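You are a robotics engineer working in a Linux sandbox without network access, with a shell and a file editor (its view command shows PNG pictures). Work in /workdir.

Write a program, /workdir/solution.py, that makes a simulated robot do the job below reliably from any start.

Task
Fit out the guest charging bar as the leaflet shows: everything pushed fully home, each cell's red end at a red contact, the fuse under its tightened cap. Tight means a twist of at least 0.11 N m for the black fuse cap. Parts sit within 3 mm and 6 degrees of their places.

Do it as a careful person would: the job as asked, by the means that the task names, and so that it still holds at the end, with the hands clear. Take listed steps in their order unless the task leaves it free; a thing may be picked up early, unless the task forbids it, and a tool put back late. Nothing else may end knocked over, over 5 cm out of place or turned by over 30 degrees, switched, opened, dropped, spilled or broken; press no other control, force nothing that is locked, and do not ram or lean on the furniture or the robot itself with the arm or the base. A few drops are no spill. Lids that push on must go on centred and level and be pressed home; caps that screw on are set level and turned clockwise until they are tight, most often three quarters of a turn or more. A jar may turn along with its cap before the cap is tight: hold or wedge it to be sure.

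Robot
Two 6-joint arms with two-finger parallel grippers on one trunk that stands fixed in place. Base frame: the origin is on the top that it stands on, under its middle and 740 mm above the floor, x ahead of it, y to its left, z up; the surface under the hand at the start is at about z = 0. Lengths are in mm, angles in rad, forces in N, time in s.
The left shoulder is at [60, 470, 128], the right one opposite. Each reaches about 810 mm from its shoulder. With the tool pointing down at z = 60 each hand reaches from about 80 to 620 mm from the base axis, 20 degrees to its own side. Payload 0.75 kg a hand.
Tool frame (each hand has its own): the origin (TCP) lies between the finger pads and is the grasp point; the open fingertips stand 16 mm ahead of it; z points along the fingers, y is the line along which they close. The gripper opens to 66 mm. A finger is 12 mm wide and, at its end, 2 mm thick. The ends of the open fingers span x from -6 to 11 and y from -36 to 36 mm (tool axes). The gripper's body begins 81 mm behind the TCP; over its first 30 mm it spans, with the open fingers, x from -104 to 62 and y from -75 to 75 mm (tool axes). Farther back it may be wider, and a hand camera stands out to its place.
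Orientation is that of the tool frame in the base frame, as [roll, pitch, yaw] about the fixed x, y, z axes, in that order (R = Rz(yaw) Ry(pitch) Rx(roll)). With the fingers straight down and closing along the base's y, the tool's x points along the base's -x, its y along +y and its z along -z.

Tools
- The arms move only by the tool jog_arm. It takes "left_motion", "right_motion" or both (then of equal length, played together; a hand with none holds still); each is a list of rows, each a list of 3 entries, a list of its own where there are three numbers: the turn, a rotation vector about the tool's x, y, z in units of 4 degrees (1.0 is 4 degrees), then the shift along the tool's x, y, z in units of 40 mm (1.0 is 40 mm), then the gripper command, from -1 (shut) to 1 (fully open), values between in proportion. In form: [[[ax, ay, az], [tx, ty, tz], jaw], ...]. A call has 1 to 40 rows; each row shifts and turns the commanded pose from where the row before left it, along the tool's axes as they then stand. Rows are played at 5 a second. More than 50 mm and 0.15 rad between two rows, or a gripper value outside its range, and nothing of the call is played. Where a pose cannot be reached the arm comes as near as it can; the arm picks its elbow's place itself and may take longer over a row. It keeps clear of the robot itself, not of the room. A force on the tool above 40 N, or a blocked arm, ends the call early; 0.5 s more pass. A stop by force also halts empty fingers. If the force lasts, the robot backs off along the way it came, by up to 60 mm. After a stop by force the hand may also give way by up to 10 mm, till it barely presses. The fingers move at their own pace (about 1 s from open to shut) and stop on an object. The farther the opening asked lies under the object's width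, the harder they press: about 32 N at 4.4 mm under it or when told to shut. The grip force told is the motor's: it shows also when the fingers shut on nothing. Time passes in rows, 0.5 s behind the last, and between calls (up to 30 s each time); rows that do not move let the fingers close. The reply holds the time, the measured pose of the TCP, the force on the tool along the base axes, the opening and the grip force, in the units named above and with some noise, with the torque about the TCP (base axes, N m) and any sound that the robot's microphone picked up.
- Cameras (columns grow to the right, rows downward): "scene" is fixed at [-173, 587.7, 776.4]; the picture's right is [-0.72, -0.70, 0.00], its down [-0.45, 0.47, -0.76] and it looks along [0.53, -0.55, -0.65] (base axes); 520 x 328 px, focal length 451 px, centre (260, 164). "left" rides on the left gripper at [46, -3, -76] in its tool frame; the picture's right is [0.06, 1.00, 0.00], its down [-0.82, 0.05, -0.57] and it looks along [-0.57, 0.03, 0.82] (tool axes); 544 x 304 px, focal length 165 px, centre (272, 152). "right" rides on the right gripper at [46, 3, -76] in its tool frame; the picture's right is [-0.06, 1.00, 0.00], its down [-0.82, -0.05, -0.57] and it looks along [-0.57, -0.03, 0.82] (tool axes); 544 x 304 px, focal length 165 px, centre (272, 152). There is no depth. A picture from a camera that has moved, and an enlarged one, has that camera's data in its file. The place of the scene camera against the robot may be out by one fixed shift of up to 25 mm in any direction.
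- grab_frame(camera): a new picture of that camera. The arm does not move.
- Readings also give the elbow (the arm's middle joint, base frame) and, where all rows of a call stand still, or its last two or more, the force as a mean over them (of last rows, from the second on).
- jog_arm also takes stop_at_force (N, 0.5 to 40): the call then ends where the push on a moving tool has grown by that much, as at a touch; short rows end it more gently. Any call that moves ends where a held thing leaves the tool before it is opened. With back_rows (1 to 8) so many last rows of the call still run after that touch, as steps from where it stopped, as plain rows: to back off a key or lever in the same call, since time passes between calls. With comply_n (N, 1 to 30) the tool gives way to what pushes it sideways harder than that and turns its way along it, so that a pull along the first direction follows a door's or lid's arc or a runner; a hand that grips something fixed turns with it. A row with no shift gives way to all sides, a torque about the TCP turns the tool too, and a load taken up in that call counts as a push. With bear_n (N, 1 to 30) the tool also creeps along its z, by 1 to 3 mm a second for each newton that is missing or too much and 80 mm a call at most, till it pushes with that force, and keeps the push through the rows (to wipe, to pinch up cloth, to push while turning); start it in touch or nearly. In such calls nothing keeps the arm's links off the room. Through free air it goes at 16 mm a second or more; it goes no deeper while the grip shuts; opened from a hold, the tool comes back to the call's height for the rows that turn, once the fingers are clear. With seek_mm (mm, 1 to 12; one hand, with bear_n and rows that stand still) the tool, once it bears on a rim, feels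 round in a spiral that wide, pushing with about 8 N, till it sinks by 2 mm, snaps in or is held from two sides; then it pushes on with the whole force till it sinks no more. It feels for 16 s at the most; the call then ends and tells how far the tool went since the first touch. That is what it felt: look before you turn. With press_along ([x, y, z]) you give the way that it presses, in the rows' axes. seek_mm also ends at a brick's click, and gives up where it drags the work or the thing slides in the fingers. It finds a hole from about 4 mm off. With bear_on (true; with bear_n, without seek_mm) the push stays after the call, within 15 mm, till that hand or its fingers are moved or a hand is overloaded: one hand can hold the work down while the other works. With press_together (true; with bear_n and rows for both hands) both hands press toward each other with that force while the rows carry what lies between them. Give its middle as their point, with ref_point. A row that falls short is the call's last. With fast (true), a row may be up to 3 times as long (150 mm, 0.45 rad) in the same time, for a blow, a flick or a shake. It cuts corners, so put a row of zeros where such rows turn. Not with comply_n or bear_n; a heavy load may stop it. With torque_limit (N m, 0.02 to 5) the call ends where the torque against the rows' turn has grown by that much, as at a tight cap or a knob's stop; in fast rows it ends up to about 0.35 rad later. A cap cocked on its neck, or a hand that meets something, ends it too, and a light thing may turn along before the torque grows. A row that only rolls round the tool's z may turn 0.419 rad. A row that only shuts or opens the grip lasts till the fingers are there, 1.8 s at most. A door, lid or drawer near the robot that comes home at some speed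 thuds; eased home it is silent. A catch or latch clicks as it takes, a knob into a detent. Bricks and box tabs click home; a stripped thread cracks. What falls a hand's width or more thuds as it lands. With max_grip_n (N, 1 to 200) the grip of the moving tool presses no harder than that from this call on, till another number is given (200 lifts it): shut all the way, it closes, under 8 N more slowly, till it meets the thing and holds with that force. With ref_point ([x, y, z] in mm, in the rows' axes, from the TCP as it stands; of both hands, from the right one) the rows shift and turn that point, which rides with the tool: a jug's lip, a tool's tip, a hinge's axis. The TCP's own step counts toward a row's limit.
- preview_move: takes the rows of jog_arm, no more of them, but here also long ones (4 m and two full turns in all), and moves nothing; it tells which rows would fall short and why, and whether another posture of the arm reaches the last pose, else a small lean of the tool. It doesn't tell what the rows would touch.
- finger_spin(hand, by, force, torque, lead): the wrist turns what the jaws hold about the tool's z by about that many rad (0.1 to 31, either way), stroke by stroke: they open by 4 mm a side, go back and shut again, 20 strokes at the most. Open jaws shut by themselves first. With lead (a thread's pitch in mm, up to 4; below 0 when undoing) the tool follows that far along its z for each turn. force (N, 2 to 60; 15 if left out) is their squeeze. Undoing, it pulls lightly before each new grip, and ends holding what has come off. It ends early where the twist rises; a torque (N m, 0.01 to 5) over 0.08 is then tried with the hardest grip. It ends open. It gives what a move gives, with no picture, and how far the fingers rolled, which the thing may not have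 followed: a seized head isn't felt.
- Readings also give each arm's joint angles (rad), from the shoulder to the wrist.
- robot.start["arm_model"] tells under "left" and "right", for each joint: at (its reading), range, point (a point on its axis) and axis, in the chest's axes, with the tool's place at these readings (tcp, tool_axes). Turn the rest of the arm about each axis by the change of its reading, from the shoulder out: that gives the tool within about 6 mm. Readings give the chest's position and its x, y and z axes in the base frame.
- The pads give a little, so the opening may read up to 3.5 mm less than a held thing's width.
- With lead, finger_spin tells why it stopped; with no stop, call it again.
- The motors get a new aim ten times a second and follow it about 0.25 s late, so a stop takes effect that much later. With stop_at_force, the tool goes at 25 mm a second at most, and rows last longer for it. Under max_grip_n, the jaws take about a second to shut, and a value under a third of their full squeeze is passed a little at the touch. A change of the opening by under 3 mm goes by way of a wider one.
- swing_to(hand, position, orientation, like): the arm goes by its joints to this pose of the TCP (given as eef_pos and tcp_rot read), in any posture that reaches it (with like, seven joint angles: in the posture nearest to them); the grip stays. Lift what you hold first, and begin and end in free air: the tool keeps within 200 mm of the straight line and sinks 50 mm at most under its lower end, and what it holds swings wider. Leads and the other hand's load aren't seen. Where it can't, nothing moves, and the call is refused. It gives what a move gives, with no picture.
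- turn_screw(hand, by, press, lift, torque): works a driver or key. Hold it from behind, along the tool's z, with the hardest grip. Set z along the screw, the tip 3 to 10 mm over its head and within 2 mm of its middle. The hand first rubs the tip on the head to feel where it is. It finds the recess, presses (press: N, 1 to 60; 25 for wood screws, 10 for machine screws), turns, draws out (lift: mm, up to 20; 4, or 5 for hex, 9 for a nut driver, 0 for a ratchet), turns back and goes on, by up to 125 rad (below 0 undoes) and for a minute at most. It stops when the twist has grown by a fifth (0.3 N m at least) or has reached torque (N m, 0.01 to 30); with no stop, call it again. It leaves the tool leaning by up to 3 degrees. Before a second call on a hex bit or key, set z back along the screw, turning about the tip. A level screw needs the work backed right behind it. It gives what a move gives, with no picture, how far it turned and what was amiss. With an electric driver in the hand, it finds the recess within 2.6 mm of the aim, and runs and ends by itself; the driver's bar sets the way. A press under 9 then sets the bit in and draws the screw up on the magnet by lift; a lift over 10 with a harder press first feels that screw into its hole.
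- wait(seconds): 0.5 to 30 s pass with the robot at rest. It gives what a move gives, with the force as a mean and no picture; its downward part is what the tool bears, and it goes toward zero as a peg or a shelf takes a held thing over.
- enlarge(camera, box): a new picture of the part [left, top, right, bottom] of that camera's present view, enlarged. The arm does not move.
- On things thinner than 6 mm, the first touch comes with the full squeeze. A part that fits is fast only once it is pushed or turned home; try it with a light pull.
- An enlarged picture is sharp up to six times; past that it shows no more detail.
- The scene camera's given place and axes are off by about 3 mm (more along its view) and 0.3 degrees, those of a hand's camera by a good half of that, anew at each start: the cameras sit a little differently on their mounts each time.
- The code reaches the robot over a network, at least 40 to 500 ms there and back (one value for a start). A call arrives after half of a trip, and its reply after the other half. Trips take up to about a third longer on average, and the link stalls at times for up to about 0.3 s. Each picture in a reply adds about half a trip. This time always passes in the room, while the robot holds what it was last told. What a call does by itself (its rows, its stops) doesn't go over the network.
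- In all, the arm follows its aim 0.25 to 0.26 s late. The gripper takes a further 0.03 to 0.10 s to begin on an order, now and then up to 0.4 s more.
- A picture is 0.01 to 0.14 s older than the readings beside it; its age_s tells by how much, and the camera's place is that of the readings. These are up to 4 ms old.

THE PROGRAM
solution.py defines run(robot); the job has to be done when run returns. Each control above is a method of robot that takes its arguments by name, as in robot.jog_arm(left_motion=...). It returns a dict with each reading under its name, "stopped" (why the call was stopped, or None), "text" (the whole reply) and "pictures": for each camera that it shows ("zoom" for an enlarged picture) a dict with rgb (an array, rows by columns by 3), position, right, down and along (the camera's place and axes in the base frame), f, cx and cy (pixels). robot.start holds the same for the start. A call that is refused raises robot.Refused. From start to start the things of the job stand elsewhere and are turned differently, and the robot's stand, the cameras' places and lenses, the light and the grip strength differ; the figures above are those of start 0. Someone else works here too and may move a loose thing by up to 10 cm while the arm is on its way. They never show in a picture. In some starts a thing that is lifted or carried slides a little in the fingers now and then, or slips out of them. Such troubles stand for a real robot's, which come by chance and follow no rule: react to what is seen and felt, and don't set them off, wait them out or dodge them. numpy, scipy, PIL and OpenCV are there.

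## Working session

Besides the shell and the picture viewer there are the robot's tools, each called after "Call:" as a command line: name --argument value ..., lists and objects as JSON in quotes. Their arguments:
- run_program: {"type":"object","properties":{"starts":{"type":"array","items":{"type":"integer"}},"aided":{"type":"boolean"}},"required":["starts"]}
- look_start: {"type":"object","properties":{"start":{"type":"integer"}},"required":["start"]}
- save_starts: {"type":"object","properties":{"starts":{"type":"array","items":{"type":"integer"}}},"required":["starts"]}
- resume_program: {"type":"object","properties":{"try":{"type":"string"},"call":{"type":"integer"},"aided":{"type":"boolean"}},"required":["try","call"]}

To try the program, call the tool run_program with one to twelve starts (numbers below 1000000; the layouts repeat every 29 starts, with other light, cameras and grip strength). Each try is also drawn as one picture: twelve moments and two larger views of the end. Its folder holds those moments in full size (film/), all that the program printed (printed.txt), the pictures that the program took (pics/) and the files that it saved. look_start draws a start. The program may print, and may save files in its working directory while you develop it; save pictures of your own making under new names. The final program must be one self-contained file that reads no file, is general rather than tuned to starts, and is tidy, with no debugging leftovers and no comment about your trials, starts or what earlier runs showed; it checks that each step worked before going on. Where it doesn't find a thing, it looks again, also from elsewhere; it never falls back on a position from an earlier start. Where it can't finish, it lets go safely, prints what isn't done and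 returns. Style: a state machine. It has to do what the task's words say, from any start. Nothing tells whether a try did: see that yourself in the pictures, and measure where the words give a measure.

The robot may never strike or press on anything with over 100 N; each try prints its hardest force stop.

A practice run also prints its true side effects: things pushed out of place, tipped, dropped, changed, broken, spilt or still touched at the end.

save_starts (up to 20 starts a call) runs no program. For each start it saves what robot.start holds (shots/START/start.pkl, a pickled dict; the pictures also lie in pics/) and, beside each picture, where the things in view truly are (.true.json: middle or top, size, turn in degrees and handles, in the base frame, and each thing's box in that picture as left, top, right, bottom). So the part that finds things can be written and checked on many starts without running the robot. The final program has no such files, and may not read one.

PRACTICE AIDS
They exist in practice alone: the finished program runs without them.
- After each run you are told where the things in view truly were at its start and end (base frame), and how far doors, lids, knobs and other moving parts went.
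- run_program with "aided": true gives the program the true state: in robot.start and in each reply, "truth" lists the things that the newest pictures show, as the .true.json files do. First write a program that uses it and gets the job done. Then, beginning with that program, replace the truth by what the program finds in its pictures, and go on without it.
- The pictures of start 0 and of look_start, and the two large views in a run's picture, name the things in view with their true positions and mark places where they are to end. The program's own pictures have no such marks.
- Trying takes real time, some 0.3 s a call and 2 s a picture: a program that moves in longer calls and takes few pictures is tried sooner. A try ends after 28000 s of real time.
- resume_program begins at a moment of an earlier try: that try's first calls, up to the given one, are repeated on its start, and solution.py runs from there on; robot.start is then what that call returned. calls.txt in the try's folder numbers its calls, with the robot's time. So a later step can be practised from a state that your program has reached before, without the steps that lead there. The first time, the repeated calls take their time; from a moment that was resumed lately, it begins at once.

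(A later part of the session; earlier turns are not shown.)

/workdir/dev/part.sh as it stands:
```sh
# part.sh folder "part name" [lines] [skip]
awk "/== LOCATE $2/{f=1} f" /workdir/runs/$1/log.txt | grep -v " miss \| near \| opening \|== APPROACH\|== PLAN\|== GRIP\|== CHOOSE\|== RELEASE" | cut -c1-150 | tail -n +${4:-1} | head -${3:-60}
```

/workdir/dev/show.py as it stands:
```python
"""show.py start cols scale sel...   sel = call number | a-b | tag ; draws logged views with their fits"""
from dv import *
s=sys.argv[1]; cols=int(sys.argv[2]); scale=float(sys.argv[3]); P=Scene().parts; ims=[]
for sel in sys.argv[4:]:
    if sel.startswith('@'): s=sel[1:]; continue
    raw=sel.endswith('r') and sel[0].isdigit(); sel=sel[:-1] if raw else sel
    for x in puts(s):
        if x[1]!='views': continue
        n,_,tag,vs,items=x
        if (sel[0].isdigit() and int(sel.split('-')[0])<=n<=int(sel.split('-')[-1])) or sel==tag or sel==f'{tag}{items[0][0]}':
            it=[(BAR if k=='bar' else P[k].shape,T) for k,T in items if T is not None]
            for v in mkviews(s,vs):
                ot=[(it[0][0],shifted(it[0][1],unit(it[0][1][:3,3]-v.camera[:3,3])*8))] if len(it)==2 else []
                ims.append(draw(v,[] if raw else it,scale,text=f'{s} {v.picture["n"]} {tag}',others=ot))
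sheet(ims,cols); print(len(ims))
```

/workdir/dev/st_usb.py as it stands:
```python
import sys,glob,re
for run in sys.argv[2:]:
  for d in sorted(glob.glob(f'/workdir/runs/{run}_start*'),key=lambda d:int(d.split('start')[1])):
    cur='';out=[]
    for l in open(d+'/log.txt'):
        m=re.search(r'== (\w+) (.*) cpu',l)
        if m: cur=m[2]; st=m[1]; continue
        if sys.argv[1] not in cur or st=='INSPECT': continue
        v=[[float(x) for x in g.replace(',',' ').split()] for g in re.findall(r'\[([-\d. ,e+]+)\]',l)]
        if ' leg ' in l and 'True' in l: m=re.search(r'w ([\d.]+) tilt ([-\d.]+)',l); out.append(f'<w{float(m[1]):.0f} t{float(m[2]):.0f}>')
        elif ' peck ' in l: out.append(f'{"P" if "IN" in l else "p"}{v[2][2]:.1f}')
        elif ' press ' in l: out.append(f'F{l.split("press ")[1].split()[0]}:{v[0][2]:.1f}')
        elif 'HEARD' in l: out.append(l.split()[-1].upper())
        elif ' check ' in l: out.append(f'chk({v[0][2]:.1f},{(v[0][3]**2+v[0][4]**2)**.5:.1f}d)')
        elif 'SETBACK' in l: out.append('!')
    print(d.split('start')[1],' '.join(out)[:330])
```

Call:
run_program --starts '[57,66,99,71,82,58,30,32,34,35,39,199]'

```text
start 57: the program ran to its end; ended at 1044 s after 499 calls; force stops 0; side effects: none; picture: runs/024_start57/film.png
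truly, at the start (base frame, mm): ceramic fuse middle [428.0, -295.0, 20.0], turned 90.0 degrees; white usb charger middle [458.0, 176.0, 13.0], turned 64.0 degrees; black usb charger middle [345.0, 90.0, 28.0], turned 90.0 degrees; red travel adaptor middle [398.0, -50.0, 29.0], turned 90.0 degrees; silver battery charger middle [355.0, -214.0, 33.0], turned 97.0 degrees; green blanking plug middle [344.0, -301.0, 15.0], turned 96.0 degrees; yellow night light middle [352.0, 150.0, 30.0], turned 65.0 degrees; teal mini fan middle [466.0, -15.0, 55.0], turned 90.0 degrees; blue flat-pin charger middle [466.0, -95.0, 31.0], turned 90.0 degrees; purple cell middle [439.0, -235.0, 35.0], turned -90.0 degrees; purple cell middle [477.0, -235.0, 35.0], turned 90.0 degrees; black fuse cap middle [498.0, -384.0, 13.0], turned 20.0 degrees; thumb screw middle [362.0, 263.0, 19.0], turned 90.0 degrees; thumb screw middle [318.0, 263.0, 19.0], turned 90.0 degrees; plug block middle [428.0, -90.0, 18.0], turned -90.0 degrees; yellow fuse middle [366.0, 309.0, 23.0], turned -90.0 degrees
truly, at the end (base frame, mm): ceramic fuse middle [280.0, -321.0, 45.0], turned -80.0 degrees; white usb charger middle [280.0, 94.0, 51.0], turned 90.0 degrees; black usb charger middle [280.0, 6.0, 51.0], turned -90.0 degrees; red travel adaptor middle [280.0, -82.0, 45.0], turned 90.0 degrees; silver battery charger middle [280.0, -170.0, 50.0], turned 90.0 degrees; green blanking plug middle [280.0, -258.0, 40.0], turned 90.0 degrees; yellow night light middle [280.0, 94.0, 101.0], turned 90.0 degrees; teal mini fan middle [280.0, 6.0, 111.0], turned 90.0 degrees; blue flat-pin charger middle [280.0, -82.0, 75.0], turned 90.0 degrees; purple cell middle [292.0, -170.0, 73.0], turned 90.0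 degrees; purple cell middle [267.0, -170.0, 73.0], turned 89.0 degrees; black fuse cap middle [280.0, -322.0, 53.0], turned 65.0 degrees; blue disc middle [290.0, -520.0, 16.0], turned -70.0 degrees; battery case middle [295.0, 530.0, 11.0], turned -90.0 degrees; circuit board middle [316.0, 309.0, 24.0], turned -90.0 degrees; yellow disc middle [420.0, -520.0, 13.0], turned -70.0 degrees
The bar is fitted out.

start 66: the program ran to its end; ended at 884 s after 478 calls; force stops 0; side effects: none; picture: runs/024_start66/film.png
truly, at the start (base frame, mm): ceramic fuse middle [378.0, -295.0, 20.0], turned 90.0 degrees; white usb charger middle [348.0, 100.0, 35.0], turned 90.0 degrees; black usb charger middle [297.0, 194.0, 13.0], turned -2.0 degrees; red travel adaptor middle [348.0, -50.0, 29.0], turned 90.0 degrees; silver battery charger middle [348.0, -140.0, 34.0], turned 90.0 degrees; green blanking plug middle [294.0, -289.0, 21.0], turned 160.0 degrees; yellow night light middle [290.0, 40.0, 30.0], turned 34.0 degrees; teal mini fan middle [416.0, -15.0, 55.0], turned 90.0 degrees; blue flat-pin charger middle [416.0, -95.0, 31.0], turned 90.0 degrees; purple cell middle [390.0, -235.0, 35.0], turned -90.0 degrees; purple cell middle [428.0, -235.0, 35.0], turned 90.0 degrees; black fuse cap middle [438.0, -408.0, 13.0], turned 35.0 degrees; plug block middle [378.0, -90.0, 18.0], turned -90.0 degrees; thumb screw middle [268.0, 263.0, 19.0], turned 90.0 degrees; thumb screw middle [312.0, 263.0, 19.0], turned 90.0 degrees; charging bar leaflet middle [574.0, -141.0, 133.0], turned -88.0 degrees
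truly, at the end (base frame, mm): ceramic fuse middle [230.0, -322.0, 45.0], turned 6.0 degrees; white usb charger middle [230.0, 94.0, 51.0], turned -90.0 degrees; black usb charger middle [230.0, 6.0, 51.0], turned -90.0 degrees; red travel adaptor middle [230.0, -82.0, 45.0], turned 90.0 degrees; silver battery charger middle [230.0, -170.0, 50.0], turned 90.0 degrees; green blanking plug middle [230.0, -258.0, 40.0], turned -90.0 degrees; yellow night light middle [230.0, 95.0, 101.0], turned -90.0 degrees; teal mini fan middle [229.0, 4.0, 111.0], turned 89.0 degrees; blue flat-pin charger middle [230.0, -82.0, 75.0], turned 89.0 degrees; purple cell middle [217.0, -170.0, 73.0], turned 90.0 degrees; purple cell middle [242.0, -170.0, 73.0], turned 90.0 degrees; black fuse cap middle [230.0, -322.0, 53.0], turned 70.0 degrees; battery case middle [245.0, 530.0, 11.0], turned -90.0 degrees; blue disc middle [240.0, -520.0, 16.0], turned -70.0 degrees; orange case lid middle [370.0, 530.0, 9.0], turned -90.0 degrees; yellow disc middle [370.0, -520.0, 13.0], turned -70.0 degrees
The bar is fitted out.

start 99: the program ran to its end; ended at 1039 s after 567 calls; force stops 0; side effects: none; picture: runs/024_start99/film.png
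truly, at the start (base frame, mm): ceramic fuse middle [378.0, -245.0, 20.0], turned 90.0 degrees; white usb charger middle [386.0, 235.0, 13.0], turned -95.0 degrees; black usb charger middle [198.0, 229.0, 13.0], turned -162.0 degrees; red travel adaptor middle [348.0, 0.0, 29.0], turned 90.0 degrees; silver battery charger middle [348.0, -90.0, 34.0], turned 90.0 degrees; green blanking plug middle [294.0, -181.0, 14.0], turned -87.0 degrees; yellow night light middle [291.0, 175.0, 30.0], turned 19.0 degrees; teal mini fan middle [416.0, 35.0, 55.0], turned 90.0 degrees; blue flat-pin charger middle [292.0, 9.0, 23.0], turned 84.0 degrees; purple cell middle [389.0, -185.0, 35.0], turned -90.0 degrees; purple cell middle [427.0, -185.0, 35.0], turned 90.0 degrees; black fuse cap middle [397.0, -301.0, 13.0], turned 173.0 degrees; plug block middle [378.0, -40.0, 18.0], turned -90.0 degrees; charging bar leaflet middle [567.0, -57.0, 133.0], turned -92.0 degrees; thumb screw middle [312.0, 313.0, 19.0], turned 90.0 degrees; thumb screw middle [268.0, 313.0, 19.0], turned 90.0 degrees
truly, at the end (base frame, mm): ceramic fuse middle [229.0, -272.0, 45.0], turned 79.0 degrees; white usb charger middle [230.0, 144.0, 51.0], turned 90.0 degrees; black usb charger middle [230.0, 56.0, 51.0], turned 90.0 degrees; red travel adaptor middle [230.0, -32.0, 45.0], turned -90.0 degrees; silver battery charger middle [230.0, -120.0, 50.0], turned 90.0 degrees; green blanking plug middle [230.0, -208.0, 40.0], turned 90.0 degrees; yellow night light middle [230.0, 144.0, 101.0], turned 90.0 degrees; teal mini fan middle [230.0, 56.0, 111.0], turned 89.0 degrees; blue flat-pin charger middle [230.0, -32.0, 75.0], turned 90.0 degrees; purple cell middle [242.0, -121.0, 73.0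], turned 90.0 degrees; purple cell middle [217.0, -121.0, 73.0], turned 90.0 degrees; black fuse cap middle [230.0, -272.0, 53.0], turned 116.0 degrees; blue disc middle [240.0, -470.0, 16.0], turned -70.0 degrees; circuit board middle [266.0, 359.0, 24.0], turned -90.0 degrees; battery case middle [245.0, 580.0, 11.0], turned -90.0 degrees; yellow fuse middle [316.0, 359.0, 23.0], turned -90.0 degrees
purple cell, carry: stopped in row 20 (right hand): the held thing left the tool; the commanded pose is now th
purple cell, search: it was not where it had been
black USB charger, carry: it slipped out of the fingers
The bar is fitted out.

start 71: the program ran to its end; ended at 1126 s after 483 calls; force stops 0; side effects: none; picture: runs/024_start71/film.png
truly, at the start (base frame, mm): ceramic fuse middle [428.0, -295.0, 20.0], turned 89.0 degrees; white usb charger middle [574.0, 153.0, 13.0], turned -48.0 degrees; black usb charger middle [346.0, -13.0, 27.0], turned 90.0 degrees; red travel adaptor middle [402.0, 175.0, 24.0], turned 98.0 degrees; silver battery charger middle [399.0, -140.0, 34.0], turned 89.0 degrees; green blanking plug middle [572.0, -395.0, 19.0], turned 108.0 degrees; yellow night light middle [469.0, 64.0, 45.0], turned 89.0 degrees; teal mini fan middle [469.0, -16.0, 55.0], turned 89.0 degrees; blue flat-pin charger middle [488.0, -361.0, 14.0], turned 166.0 degrees; purple cell middle [440.0, -235.0, 35.0], turned -91.0 degrees; purple cell middle [478.0, -236.0, 35.0], turned 89.0 degrees; black fuse cap middle [219.0, -290.0, 13.0], turned -144.0 degrees; thumb screw middle [362.0, 263.0, 19.0], turned 90.0 degrees; thumb screw middle [318.0, 263.0, 19.0], turned 90.0 degrees; plug block middle [430.0, -90.0,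 18.0], turned -91.0 degrees; yellow fuse middle [366.0, 309.0, 23.0], turned -90.0 degrees
truly, at the end (base frame, mm): ceramic fuse middle [280.0, -321.0, 45.0], turned 82.0 degrees; white usb charger middle [280.0, 94.0, 51.0], turned -90.0 degrees; black usb charger middle [280.0, 6.0, 51.0], turned -90.0 degrees; red travel adaptor middle [280.0, -82.0, 45.0], turned -90.0 degrees; silver battery charger middle [280.0, -170.0, 50.0], turned 90.0 degrees; green blanking plug middle [280.0, -258.0, 40.0], turned 90.0 degrees; yellow night light middle [280.0, 94.0, 101.0], turned 89.0 degrees; teal mini fan middle [280.0, 6.0, 111.0], turned 91.0 degrees; blue flat-pin charger middle [280.0, -82.0, 75.0], turned -88.0 degrees; purple cell middle [267.0, -170.0, 73.0], turned 90.0 degrees; purple cell middle [292.0, -170.0, 73.0], turned 90.0 degrees; black fuse cap middle [280.0, -322.0, 53.0], turned 113.0 degrees; blue disc middle [290.0, -520.0, 16.0], turned -70.0 degrees; battery case middle [295.0, 530.0, 11.0], turned -90.0 degrees; circuit board middle [316.0, 309.0, 24.0], turned -90.0 degrees; orange case lid middle [420.0, 530.0, 9.0], turned -90.0 degrees
The bar is fitted out.

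start 82: the program ran to its end; ended at 900 s after 485 calls; force stops 0; side effects: none; picture: runs/024_start82/film.png
truly, at the start (base frame, mm): white usb charger middle [496.0, 236.0, 13.0], turned -168.0 degrees; black usb charger middle [298.0, 95.0, 32.0], turned 121.0 degrees; red travel adaptor middle [348.0, 0.0, 29.0], turned 90.0 degrees; silver battery charger middle [348.0, -90.0, 34.0], turned 90.0 degrees; green blanking plug middle [457.0, -353.0, 19.0], turned 130.0 degrees; yellow night light middle [468.0, 19.0, 12.0], turned 25.0 degrees; teal mini fan middle [416.0, 35.0, 55.0], turned 90.0 degrees; blue flat-pin charger middle [416.0, -45.0, 31.0], turned 90.0 degrees; purple cell middle [390.0, -185.0, 35.0], turned -90.0 degrees; purple cell middle [428.0, -185.0, 35.0], turned 90.0 degrees; black fuse cap middle [266.0, -361.0, 13.0], turned 144.0 degrees; plug block middle [378.0, -40.0, 18.0], turned -90.0 degrees; charging bar leaflet middle [579.0, -60.0, 133.0], turned -90.0 degrees; thumb screw middle [268.0, 313.0, 19.0], turned 90.0 degrees; thumb screw middle [312.0, 313.0, 19.0], turned 90.0 degrees; small parts block middle [280.0, 345.0, 10.0], turned -90.0 degrees
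truly, at the end (base frame, mm): white usb charger middle [230.0, 144.0, 51.0], turned 90.0 degrees; black usb charger middle [230.0, 56.0, 51.0], turned 90.0 degrees; red travel adaptor middle [230.0, -32.0, 45.0], turned -90.0 degrees; silver battery charger middle [230.0, -120.0, 50.0], turned 90.0 degrees; green blanking plug middle [230.0, -208.0, 40.0], turned 90.0 degrees; yellow night light middle [231.0, 143.0, 101.0], turned 91.0 degrees; teal mini fan middle [229.0, 56.0, 111.0], turned 89.0 degrees; blue flat-pin charger middle [230.0, -32.0, 75.0], turned 90.0 degrees; purple cell middle [242.0, -120.0, 73.0], turned 89.0 degrees; purple cell middle [217.0, -120.0, 73.0], turned 90.0 degrees; black fuse cap middle [230.0, -272.0, 53.0], turned 146.0 degrees; blue disc middle [240.0, -470.0, 16.0], turned -70.0 degrees; circuit board middle [266.0, 359.0, 24.0], turned -90.0 degrees; battery case middle [245.0, 580.0, 11.0], turned -90.0 degrees; yellow fuse middle [316.0, 359.0, 23.0], turned -90.0 degrees; yellow disc middle [370.0, -470.0, 13.0], turned -70.0 degrees
The bar is fitted out.

start 58: the program ran to its end; ended at 969 s after 545 calls; force stops 0; side effects: none; picture: runs/024_start58/film.png
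truly, at the start (base frame, mm): ceramic fuse middle [378.0, -245.0, 20.0], turned 90.0 degrees; white usb charger middle [295.0, -12.0, 28.0], turned 90.0 degrees; black usb charger middle [266.0, 238.0, 19.0], turned 64.0 degrees; red travel adaptor middle [348.0, 0.0, 29.0], turned 90.0 degrees; silver battery charger middle [348.0, -90.0, 34.0], turned 90.0 degrees; green blanking plug middle [294.0, 88.0, 14.0], turned -89.0 degrees; yellow night light middle [291.0, -134.0, 30.0], turned -39.0 degrees; teal mini fan middle [416.0, 35.0, 55.0], turned 90.0 degrees; blue flat-pin charger middle [293.0, -250.0, 23.0], turned -178.0 degrees; purple cell middle [389.0, -185.0, 35.0], turned -90.0 degrees; purple cell middle [427.0, -185.0, 35.0], turned 90.0 degrees; black fuse cap middle [319.0, -377.0, 13.0], turned -1.0 degrees; plug block middle [378.0, -40.0, 18.0], turned -90.0 degrees; charging bar leaflet middle [564.0, -56.0, 133.0], turned -89.0 degrees; thumb screw middle [268.0, 313.0, 19.0], turned 90.0 degrees; thumb screw middle [312.0, 313.0, 19.0], turned 90.0 degrees
truly, at the end (base frame, mm): ceramic fuse middle [230.0, -272.0, 45.0], turned 75.0 degrees; white usb charger middle [230.0, 144.0, 51.0], turned -90.0 degrees; black usb charger middle [230.0, 56.0, 51.0], turned -90.0 degrees; red travel adaptor middle [230.0, -32.0, 45.0], turned 90.0 degrees; silver battery charger middle [230.0, -120.0, 50.0], turned 90.0 degrees; green blanking plug middle [230.0, -208.0, 40.0], turned 90.0 degrees; yellow night light middle [230.0, 141.0, 101.0], turned -89.0 degrees; teal mini fan middle [230.0, 57.0, 111.0], turned 91.0 degrees; blue flat-pin charger middle [230.0, -32.0, 75.0], turned -90.0 degrees; purple cell middle [217.0, -120.0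, 73.0], turned 90.0 degrees; purple cell middle [242.0, -120.0, 73.0], turned 91.0 degrees; black fuse cap middle [230.0, -272.0, 53.0], turned -13.0 degrees; blue disc middle [240.0, -470.0, 16.0], turned -70.0 degrees; circuit board middle [266.0, 359.0, 24.0], turned -90.0 degrees; battery case middle [245.0, 580.0, 11.0], turned -90.0 degrees; yellow fuse middle [316.0, 359.0, 23.0], turned -90.0 degrees
solution.py:1964: UserWarning: Gimbal lock detected. Setting third angle to zero since it is not possible to uniquely determine all angles.
  state = getattr(self, state.name.lower())()
black USB charger, check: it is not home
The bar is fitted out.

start 30: the program ran to its end; ended at 899 s after 479 calls; force stops 0; side effects: none; picture: runs/024_start30/film.png
truly, at the start (base frame, mm): ceramic fuse middle [378.0, -195.0, 20.0], turned 90.0 degrees; white usb charger middle [314.0, 283.0, 13.0], turned 179.0 degrees; black usb charger middle [295.0, 153.0, 28.0], turned -90.0 degrees; red travel adaptor middle [348.0, 50.0, 29.0], turned 90.0 degrees; silver battery charger middle [348.0, -40.0, 34.0], turned 90.0 degrees; green blanking plug middle [428.0, -289.0, 19.0], turned -39.0 degrees; yellow night light middle [416.0, 165.0, 45.0], turned 90.0 degrees; teal mini fan middle [416.0, 85.0, 55.0], turned 90.0 degrees; blue flat-pin charger middle [416.0, 5.0, 31.0], turned 90.0 degrees; purple cell middle [389.0, -135.0, 35.0], turned -90.0 degrees; purple cell middle [429.0, -152.0, 35.0], turned -90.0 degrees; black fuse cap middle [489.0, -297.0, 13.0], turned 14.0 degrees; plug block middle [378.0, 10.0, 18.0], turned -90.0 degrees; yellow disc middle [370.0, -420.0, 13.0], turned -70.0 degrees; thumb screw middle [312.0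, 363.0, 19.0], turned 90.0 degrees; thumb screw middle [268.0, 363.0, 19.0], turned 90.0 degrees
truly, at the end (base frame, mm): ceramic fuse middle [230.0, -222.0, 45.0], turned 88.0 degrees; white usb charger middle [230.0, 194.0, 51.0], turned 90.0 degrees; black usb charger middle [230.0, 106.0, 51.0], turned 90.0 degrees; red travel adaptor middle [230.0, 18.0, 45.0], turned -90.0 degrees; silver battery charger middle [230.0, -70.0, 50.0], turned 90.0 degrees; green blanking plug middle [230.0, -158.0, 40.0], turned -90.0 degrees; yellow night light middle [231.0, 194.0, 101.0], turned -89.0 degrees; teal mini fan middle [230.0, 107.0, 111.0], turned 90.0 degrees; blue flat-pin charger middle [230.0, 19.0, 75.0], turned 89.0 degrees; purple cell middle [217.0, -70.0, 73.0], turned 90.0 degrees; purple cell middle [243.0, -70.0, 73.0], turned 90.0 degrees; black fuse cap middle [230.0, -222.0, 53.0], turned 135.0 degrees; circuit board middle [266.0, 409.0, 24.0], turned -90.0 degrees; yellow fuse middle [316.0, 409.0, 23.0], turned -90.0 degrees; blue disc middle [240.0, -420.0, 16.0], turned -70.0 degrees; thumb screw middle [268.0, 363.0, 19.0], turned 90.0 degrees
The bar is fitted out.

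start 32: the program ran to its end; ended at 829 s after 464 calls; force stops 0; side effects: none; picture: runs/024_start32/film.png
truly, at the start (base frame, mm): ceramic fuse middle [393.0, -164.0, 20.0], turned 90.0 degrees; white usb charger middle [442.0, 312.0, 13.0], turned -77.0 degrees; black usb charger middle [299.0, 189.0, 20.0], turned -92.0 degrees; red travel adaptor middle [362.0, 81.0, 29.0], turned 90.0 degrees; silver battery charger middle [362.0, -9.0, 34.0], turned 90.0 degrees; green blanking plug middle [155.0, -149.0, 19.0], turned -49.0 degrees; yellow night light middle [352.0, 311.0, 30.0], turned 107.0 degrees; teal mini fan middle [430.0, 116.0, 55.0], turned 90.0 degrees; blue flat-pin charger middle [291.0, 251.0, 23.0], turned -86.0 degrees; purple cell middle [404.0, -104.0, 35.0], turned -90.0 degrees; purple cell middle [442.0, -104.0, 35.0], turned 90.0 degrees; black fuse cap middle [347.0, -267.0, 13.0], turned -6.0 degrees; plug block middle [392.0, 41.0, 18.0], turned -90.0 degrees; thumb screw middle [312.0, 413.0, 19.0], turned 90.0 degrees; thumb screw middle [268.0, 413.0, 19.0], turned 90.0 degrees; charging bar leaflet middle [578.0, 11.0, 133.0], turned -91.0 degrees
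truly, at the end (base frame, mm): ceramic fuse middle [230.0, -171.0, 45.0], turned -54.0 degrees; white usb charger middle [230.0, 244.0, 51.0], turned 90.0 degrees; black usb charger middle [230.0, 156.0, 51.0], turned 90.0 degrees; red travel adaptor middle [230.0, 68.0, 45.0], turned -90.0 degrees; silver battery charger middle [230.0, -20.0, 50.0], turned 90.0 degrees; green blanking plug middle [230.0, -108.0, 40.0], turned 90.0 degrees; yellow night light middle [231.0, 244.0, 101.0], turned 90.0 degrees; teal mini fan middle [230.0, 157.0, 111.0], turned 89.0 degrees; blue flat-pin charger middle [230.0, 68.0, 75.0], turned -90.0 degrees; purple cell middle [217.0, -20.0, 73.0], turned 90.0 degrees; purple cell middle [242.0, -20.0, 73.0], turned 91.0 degrees; black fuse cap middle [230.0, -172.0, 53.0], turned -15.0 degrees; circuit board middle [266.0, 459.0, 24.0], turned -90.0 degrees; thumb screw middle [268.0, 413.0, 19.0], turned 90.0 degrees; yellow fuse middle [316.0, 459.0, 23.0], turned -90.0 degrees; winder foot middle [250.0, -540.0, 58.0], turned -90.0 degrees
The bar is fitted out.

start 34: the program ran to its end; ended at 1101 s after 614 calls; force stops 0; side effects: none; picture: runs/024_start34/film.png
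truly, at the start (base frame, mm): white usb charger middle [349.0, 320.0, 13.0], turned -145.0 degrees; black usb charger middle [469.0, 345.0, 13.0], turned 31.0 degrees; red travel adaptor middle [414.0, 81.0, 29.0], turned 89.0 degrees; silver battery charger middle [412.0, -9.0, 34.0], turned 89.0 degrees; green blanking plug middle [409.0, -99.0, 24.0], turned 89.0 degrees; yellow night light middle [348.0, 180.0, 12.0], turned -15.0 degrees; teal mini fan middle [482.0, 114.0, 55.0], turned 89.0 degrees; blue flat-pin charger middle [481.0, 34.0, 31.0], turned 89.0 degrees; purple cell middle [451.0, -105.0, 35.0], turned -91.0 degrees; purple cell middle [489.0, -124.0, 35.0], turned 97.0 degrees; black fuse cap middle [403.0, -280.0, 13.0], turned -67.0 degrees; plug block middle [443.0, 40.0, 18.0], turned -91.0 degrees; charging bar leaflet middle [630.0, 45.0, 133.0], turned -89.0 degrees; blue disc middle [290.0, -370.0, 16.0], turned -70.0 degrees; thumb screw middle [318.0, 413.0, 19.0], turned 90.0 degrees; thumb screw middle [362.0, 413.0, 19.0], turned 90.0 degrees
truly, at the end (base frame, mm): white usb charger middle [280.0, 244.0, 51.0], turned 90.0 degrees; black usb charger middle [280.0, 156.0, 51.0], turned 90.0 degrees; red travel adaptor middle [280.0, 68.0, 45.0], turned 90.0 degrees; silver battery charger middle [280.0, -20.0, 50.0], turned 90.0 degrees; green blanking plug middle [280.0, -108.0, 40.0], turned 90.0 degrees; yellow night light middle [279.0, 244.0, 101.0], turned 90.0 degrees; teal mini fan middle [280.0, 156.0, 111.0], turned 89.0 degrees; blue flat-pin charger middle [280.0, 68.0, 75.0], turned 90.0 degrees; purple cell middle [292.0, -20.0, 73.0], turned 90.0 degrees; purple cell middle [267.0, -20.0, 73.0], turned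 90.0 degrees; black fuse cap middle [280.0, -172.0, 53.0], turned -82.0 degrees; circuit board middle [316.0, 459.0, 24.0], turned -90.0 degrees; thumb screw middle [318.0, 413.0, 19.0], turned 90.0 degrees; winder foot middle [300.0, -540.0, 58.0], turned -90.0 degrees; yellow fuse middle [366.0, 459.0, 23.0], turned -90.0 degrees; small parts block middle [330.0, 445.0, 10.0], turned -90.0 degrees
yellow night light, insert: it does not go in
yellow night light, check: it is not home
The bar is fitted out.

start 35: the program ran to its end; ended at 876 s after 450 calls; force stops 0; side effects: none; picture: runs/024_start35/film.png
truly, at the start (base frame, mm): white usb charger middle [384.0, 283.0, 13.0], turned -81.0 degrees; black usb charger middle [347.0, 28.0, 31.0], turned -111.0 degrees; red travel adaptor middle [457.0, 282.0, 18.0], turned -7.0 degrees; silver battery charger middle [398.0, -40.0, 34.0], turned 90.0 degrees; green blanking plug middle [470.0, -286.0, 19.0], turned -6.0 degrees; yellow night light middle [341.0, 103.0, 30.0], turned -7.0 degrees; teal mini fan middle [466.0, 85.0, 55.0], turned 90.0 degrees; blue flat-pin charger middle [347.0, -123.0, 25.0], turned -90.0 degrees; purple cell middle [440.0, -135.0, 35.0], turned -90.0 degrees; purple cell middle [478.0, -172.0, 33.0], turned -90.0 degrees; black fuse cap middle [388.0, -321.0, 13.0], turned 74.0 degrees; plug block middle [428.0, 10.0, 18.0], turned -90.0 degrees; charging bar leaflet middle [616.0, -4.0, 133.0], turned -92.0 degrees; thumb screw middle [318.0, 363.0, 19.0], turned 90.0 degrees; thumb screw middle [362.0, 363.0, 19.0], turned 90.0 degrees; blue disc middle [290.0, -420.0, 16.0], turned -70.0 degrees
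truly, at the end (base frame, mm): white usb charger middle [280.0, 194.0, 51.0], turned 90.0 degrees; black usb charger middle [280.0, 106.0, 51.0], turned 90.0 degrees; red travel adaptor middle [280.0, 18.0, 45.0], turned -90.0 degrees; silver battery charger middle [280.0, -70.0, 50.0], turned 90.0 degrees; green blanking plug middle [280.0, -158.0, 40.0], turned -90.0 degrees; yellow night light middle [280.0, 194.0, 101.0], turned 88.0 degrees; teal mini fan middle [279.0, 106.0, 111.0], turned 90.0 degrees; blue flat-pin charger middle [280.0, 18.0, 75.0], turned 90.0 degrees; purple cell middle [267.0, -70.0, 73.0], turned 90.0 degrees; purple cell middle [292.0, -70.0, 73.0], turned 91.0 degrees; black fuse cap middle [280.0, -222.0, 53.0], turned 93.0 degrees; circuit board middle [316.0, 409.0, 24.0], turned -90.0 degrees; blue disc middle [290.0, -420.0, 16.0], turned -70.0 degrees; thumb screw middle [318.0, 363.0, 19.0], turned 90.0 degrees; yellow fuse middle [366.0, 409.0, 23.0], turned -90.0 degrees; small parts block middle [330.0, 395.0, 10.0], turned -90.0 degrees
The bar is fitted out.

start 39: the program ran to its end; ended at 918 s after 462 calls; force stops 0; side effects: none; picture: runs/024_start39/film.png
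truly, at the start (base frame, mm): white usb charger middle [356.0, 228.0, 13.0], turned -110.0 degrees; black usb charger middle [349.0, 117.0, 34.0], turned 27.0 degrees; red travel adaptor middle [398.0, 0.0, 29.0], turned 90.0 degrees; silver battery charger middle [398.0, -90.0, 34.0], turned 90.0 degrees; green blanking plug middle [228.0, -360.0, 19.0], turned -123.0 degrees; yellow night light middle [428.0, 245.0, 30.0], turned -135.0 degrees; teal mini fan middle [466.0, 35.0, 55.0], turned 90.0 degrees; blue flat-pin charger middle [508.0, 200.0, 23.0], turned -88.0 degrees; purple cell middle [440.0, -185.0, 35.0], turned -90.0 degrees; purple cell middle [478.0, -185.0, 35.0], turned 90.0 degrees; black fuse cap middle [540.0, -308.0, 13.0], turned 177.0 degrees; plug block middle [428.0, -40.0, 18.0], turned -90.0 degrees; charging bar leaflet middle [617.0, -48.0, 133.0], turned -88.0 degrees; thumb screw middle [318.0, 313.0, 19.0], turned 90.0 degrees; thumb screw middle [362.0, 313.0, 19.0], turned 90.0 degrees; circuit board middle [316.0, 359.0, 24.0], turned -90.0 degrees
truly, at the end (base frame, mm): white usb charger middle [280.0, 144.0, 51.0], turned 90.0 degrees; black usb charger middle [280.0, 56.0, 51.0], turned 90.0 degrees; red travel adaptor middle [280.0, -32.0, 45.0], turned 90.0 degrees; silver battery charger middle [280.0, -120.0, 50.0], turned 90.0 degrees; green blanking plug middle [280.0, -208.0, 40.0], turned -90.0 degrees; yellow night light middle [280.0, 144.0, 101.0], turned 91.0 degrees; teal mini fan middle [280.0, 57.0, 111.0], turned 88.0 degrees; blue flat-pin charger middle [280.0, -32.0, 75.0], turned -90.0 degrees; purple cell middle [267.0, -120.0, 73.0], turned 90.0 degrees; purple cell middle [292.0, -120.0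, 73.0], turned 90.0 degrees; black fuse cap middle [280.0, -272.0, 53.0], turned -172.0 degrees; blue disc middle [290.0, -470.0, 16.0], turned -70.0 degrees; battery case middle [295.0, 580.0, 11.0], turned -90.0 degrees; circuit board middle [316.0, 359.0, 24.0], turned -90.0 degrees; yellow fuse middle [366.0, 359.0, 23.0], turned -90.0 degrees; winder foot middle [300.0, -640.0, 58.0], turned -90.0 degrees
The bar is fitted out.

start 199: the program ran to its end; ended at 835 s after 462 calls; force stops 0; side effects: none; picture: runs/024_start199/film.png
truly, at the start (base frame, mm): ceramic fuse middle [415.0, -194.0, 20.0], turned 89.0 degrees; white usb charger middle [396.0, 202.0, 35.0], turned 89.0 degrees; black usb charger middle [394.0, 127.0, 35.0], turned 89.0 degrees; red travel adaptor middle [392.0, 52.0, 29.0], turned 89.0 degrees; silver battery charger middle [389.0, -38.0, 34.0], turned 89.0 degrees; green blanking plug middle [498.0, -314.0, 19.0], turned 131.0 degrees; yellow night light middle [359.0, 280.0, 30.0], turned -130.0 degrees; teal mini fan middle [461.0, 85.0, 55.0], turned 89.0 degrees; blue flat-pin charger middle [409.0, -254.0, 23.0], turned 167.0 degrees; purple cell middle [428.0, -134.0, 35.0], turned -91.0 degrees; purple cell middle [466.0, -135.0, 35.0], turned 89.0 degrees; black fuse cap middle [314.0, -286.0, 13.0], turned -35.0 degrees; plug block middle [421.0, 11.0, 18.0], turned -91.0 degrees; thumb screw middle [318.0, 363.0, 19.0], turned 90.0 degrees; thumb screw middle [362.0, 363.0, 19.0], turned 90.0 degrees; charging bar leaflet middle [623.0, -11.0, 133.0], turned -92.0 degrees
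truly, at the end (base frame, mm): ceramic fuse middle [279.0, -222.0, 45.0], turned 79.0 degrees; white usb charger middle [280.0, 194.0, 51.0], turned -90.0 degrees; black usb charger middle [280.0, 106.0, 51.0], turned -90.0 degrees; red travel adaptor middle [280.0, 18.0, 45.0], turned 90.0 degrees; silver battery charger middle [280.0, -70.0, 50.0], turned 90.0 degrees; green blanking plug middle [280.0, -158.0, 40.0], turned 90.0 degrees; yellow night light middle [280.0, 194.0, 101.0], turned -91.0 degrees; teal mini fan middle [279.0, 107.0, 111.0], turned 90.0 degrees; blue flat-pin charger middle [280.0, 18.0, 75.0], turned 90.0 degrees; purple cell middle [292.0, -70.0, 73.0], turned 91.0 degrees; purple cell middle [267.0, -70.0, 73.0], turned 90.0 degrees; black fuse cap middle [280.0, -222.0, 53.0], turned 135.0 degrees; circuit board middle [316.0, 409.0, 24.0], turned -90.0 degrees; blue disc middle [290.0, -420.0, 16.0], turned -70.0 degrees; thumb screw middle [318.0, 363.0, 19.0], turned 90.0 degrees; yellow fuse middle [366.0, 409.0, 23.0], turned -90.0 degrees
The bar is fitted out.
```

```bash
cd /workdir/runs; grep -n as_euler ../dev/src/*.py | cut -c1-60; python3 /workdir/dev/st_usb.py yellow 024;  bash /workdir/dev/part.sh 024_start58 "yellow" 100 | grep -v " base " | grep -v "check [^y]" | head -40
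```

```text
../dev/src/12_dev.py:3:def ps(T): return None if T is None e
30 <w28 t20> P3.3 SNAP F8:1.0 F13:-0.3 chk(1.6,3.2d)
32 <w28 t20> P4.8 SNAP F8:1.0 F13:0.9 chk(1.6,1.5d)
34 <w12 t80> P3.1 p7.7 p8.0 P3.7 p8.1 P3.9 p7.9 p7.6 p7.8 P3.7 p7.2 p7.0 p7.6 p7.8 p8.4 ! <w28 t50> p9.2 p9.6 P5.4 SNAP F8:1.3 F13:0.5 chk(2.4,1.9d) chk(2.3,3.1d) chk(5.3,3.9d) ! <w28 t20> F13:1.1 F18:1.0 chk(1.8,1.2d)
35 <w28 t30> P5.0 SNAP F8:1.8 F13:1.6 chk(1.5,0.7d)
39 <w28 t20> P5.0 SNAP F8:1.4 F13:1.3 chk(-0.7,0.3d)
57 <w28 t20> P5.3 SNAP F8:1.5 F13:0.5 chk(-0.4,0.3d)
58 <w28 t30> P5.5 F8:4.8 SNAP F13:0.3 F18:0.6 chk(1.0,3.4d)
66 <w28 t20> P5.8 SNAP F8:1.3 F13:0.8 chk(1.1,0.1d)
71 <w28 t20> P4.5 SNAP F8:1.5 F13:-1.0 chk(2.7,0.8d) chk(1.2,0.3d)
82 <w28 t60> p7.9 P4.2 SNAP F8:0.4 F13:-0.6 chk(2.1,2.2d) chk(3.8,2.7d) chk(1.7,3.2d)
99 <w28 t20> P5.2 SNAP F8:0.7 F13:0.4 chk(1.1,0.2d)
199 <w28 t20> P4.9 SNAP F8:1.6 F13:1.1 chk(2.1,0.6d) chk(-0.6,3.1d)
[501 888s] == LOCATE yellow night light cpu 105
[505 893s] located [ 288.5 -133.8 11.7 -0. -0. -39.1] [0.75 0.82 0.82] 1.00 moved [ 0.1 0.5 1.3 -0. 0. -33.1]
[505 893s] leg right w 28 tilt 30.00 tool [ 290.9 -135.8 58.1 180. 30. -39.2] goal [228.8 143.9 80. 0. 0. -90.3] True
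[515 910s] == CARRY yellow night light cpu 109
[518 916s] slid [ 2.6 -1.1 -0.1 1.5 0.9 -0.8] 1.06
[518 916s] in hand [ 2.4 -1.1 -0.3 1.6 0.2 -0.7] 0.62 136.28
[518 916s] offset [ 1.23 -3.46 45.45] [ 0.5 -1.8 -0.5]
[518 916s] room 10.78 leeway 0.44 support 0.62
[518 916s] == INSERT yellow night light cpu 110
[520 919s] in hand [-0.1 -0.2 0.5 0.5 0.1 0.2] 0.68 126.15
[520 919s] offset [-2.27 1.11 21.79] [ 0.1 -0.4 -0.3]
[524 925s] peck [0. 0.] [ 0.91 -1.33 12.3 ] [1.1 0.06 5.54] IN [-3.9, -10.2, 4.4]
[525 925s] in hand [ 0.3 -0. -0.5 0.1 0.2 0.1] 0.62 121.66
[525 925s] offset [0.23 0.66 6.55] [ 0.4 -0. -0.5]
[525 925s] == PRESS yellow night light cpu 110
[526 926s] press 8 [ 1.08 -1.1 4.78] [ 0.3 -0.1 -0.4] [0.2, -2.3, 8.1]
[527 928s] HEARD snap
[527 928s] press 13 [ 0.81 -3.85 0.3 ] [-0.3 -0.1 -0.2] [4.1, 11.1, 14.5]
[528 929s] press 18 [-0.04 -8.51 0.63] [-0.8 0.1 0.1] [6.3, 18.8, 19.5]
[529 930s] eased [ 0. -0. 0.] [ 0.06 -8.61 0.81] [1.4, 3.4, 1.9]
[531 934s] == CHECK yellow night light cpu 110
[532 934s] check yellow night light [-0. -1.2 1. 3.4 -0.4 0.9] 0.77 124.56 1.00 of 2.00
[532 934s] == INSPECT yellow night light cpu 110
[534 939s] check yellow night light [ 1.1 -1.3 2.9 3.9 -0.2 0.8] 0.73 131.69 1.00 of 2.00
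[536 944s] check yellow night light [ 0.8 -1.8 1.6 4.2 -0.3 2.5] 0.78 144.28 1.00 of 2.00
[539 952s] check yellow night light [ 0.5 0.1 1.5 3.2 -0.7 -0.1] 0.86 147.17 0.99 of 2.00
[544 966s] == FINISH yellow night light cpu 113
```

```bash
cd /workdir/runs; bash /workdir/dev/part.sh 024_start34 "yellow" 100 | head -32; cd ../dev; python3 show.py 024_start34 3 1 sight11 >/dev/null; python3 -c "
import cv2; m=cv2.imread('/tmp/m.jpg'); cv2.imwrite('/tmp/m.jpg',m[:608])"
```

```text
[434 796s] == LOCATE yellow night light cpu 85
[438 802s] located [349.3 159.1 12.2 74.3 74.9 162.2] [0.74 0.74 0.74] 1.00 moved [ 0.2 0.3 0.2 1. 0.8 -0. ]
[438 802s] leg left w 12 tilt 80.00 tool [353. 173.1 25.1 165.4 -5.6 -90.1] goal [281.5 242.4 80. 0. 0. -89.8] True
[447 820s] == CARRY yellow night light cpu 88
[450 832s] slid [-1.9 0.1 3.4 -0. -1.2 0.6] 1.18
[450 832s] in hand [-1.9 0.1 3.4 -0. -1.2 0.6] 0.48 71.14
[450 832s] base [-0.25 -1.9 0.59] total [-0.2 -1.9 0.6 -0. 0. -0.3] 0.69 49.54
[450 832s] offset [-1.96 -4.03 39.23] [-1.7 0.4 -0.3]
[450 832s] room 1.98 leeway 0.16 support 0.48
[450 832s] == INSERT yellow night light cpu 89
[452 834s] in hand [ 0.3 0. -0.3 0.3 -0. -0.1] 0.52 73.79
[452 834s] base [-0.06 -0.34 0.15] total [-0.3 -2.2 0.7 0. 0. -0. ] 0.69 26.36
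[452 834s] offset [-2.7 -1. 16.81] [-0.5 0.3 -0.9]
[454 838s] peck [0. 0.] [-0. -0.3 11.87] [ 0.84 -0.82 3.08] IN [1.0, 3.5, 10.9]
[455 838s] slid [ -4.7 -0. 4. -0.1 -22.8 -0.3] 1.45
[455 838s] in hand [ -4.7 -0. 4. -0.1 -22.8 -0.3] 0.55 47.63
[455 838s] base [0.23 0.23 0.06] total [-0.1 -2. 0.8 0. 0.1 -0.1] 0.73 36.44
[455 838s] offset [ 0.23 -9.76 8.06] [-23. -0.2 0.9]
[457 843s] slid [ 6.3 -0.1 -6.2 0.2 23.1 0.1] 1.65
[457 843s] in hand [ 6.3 -0.1 -6.2 0.2 23.1 0.1] 0.68 101.32
[457 843s] base [-0.71 1.24 0.19] total [-0.8 -0.8 1. -0.8 -0. -0.1] 0.68 81.72
[457 843s] offset [ 0.18 11.41 15.13] [23.8 -0.1 -0. ]
[461 853s] peck [0. 0.38] [ 0.33 0.34 12.26] [ 1.16 -1.34 7.67] out [-1.3, 1.8, 18.6]
[463 854s] slid [ 0. 0. -0.2 -0.5 0.1 -0.2] 1.01
[463 854s] in hand [ 0. 0. -0.1 -0.5 0. -0.2] 0.48 97.27
[463 854s] base [ 0.06 0.06 -0.37] total [-0.7 -0.7 0.6 -0. 0. -0. ] 0.67 26.36
[463 854s] offset [-0.64 -0.75 15.77] [-0.8 0. 0.3]
[467 861s] peck [-0.19 -0.76] [ 0.64 -0.41 12.13] [ 2.32 -2.32 7.97] out [-2.6, 3.5, 21.3]
[469 862s] slid [-0.1 -0.1 0.3 0.4 0.5 0.5] 1.12
[469 862s] in hand [-0. 0. 0. -0.1 0. -0.1] 0.49 98.61
[469 862s] base [-0.05 0.09 0.32] total [-0.8 -0.6 0.9 0. -0. 0. ] 0.55 25.58
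[469 862s] offset [-0.21 -0.69 16.45] [-0. 0.4 0.1]
```

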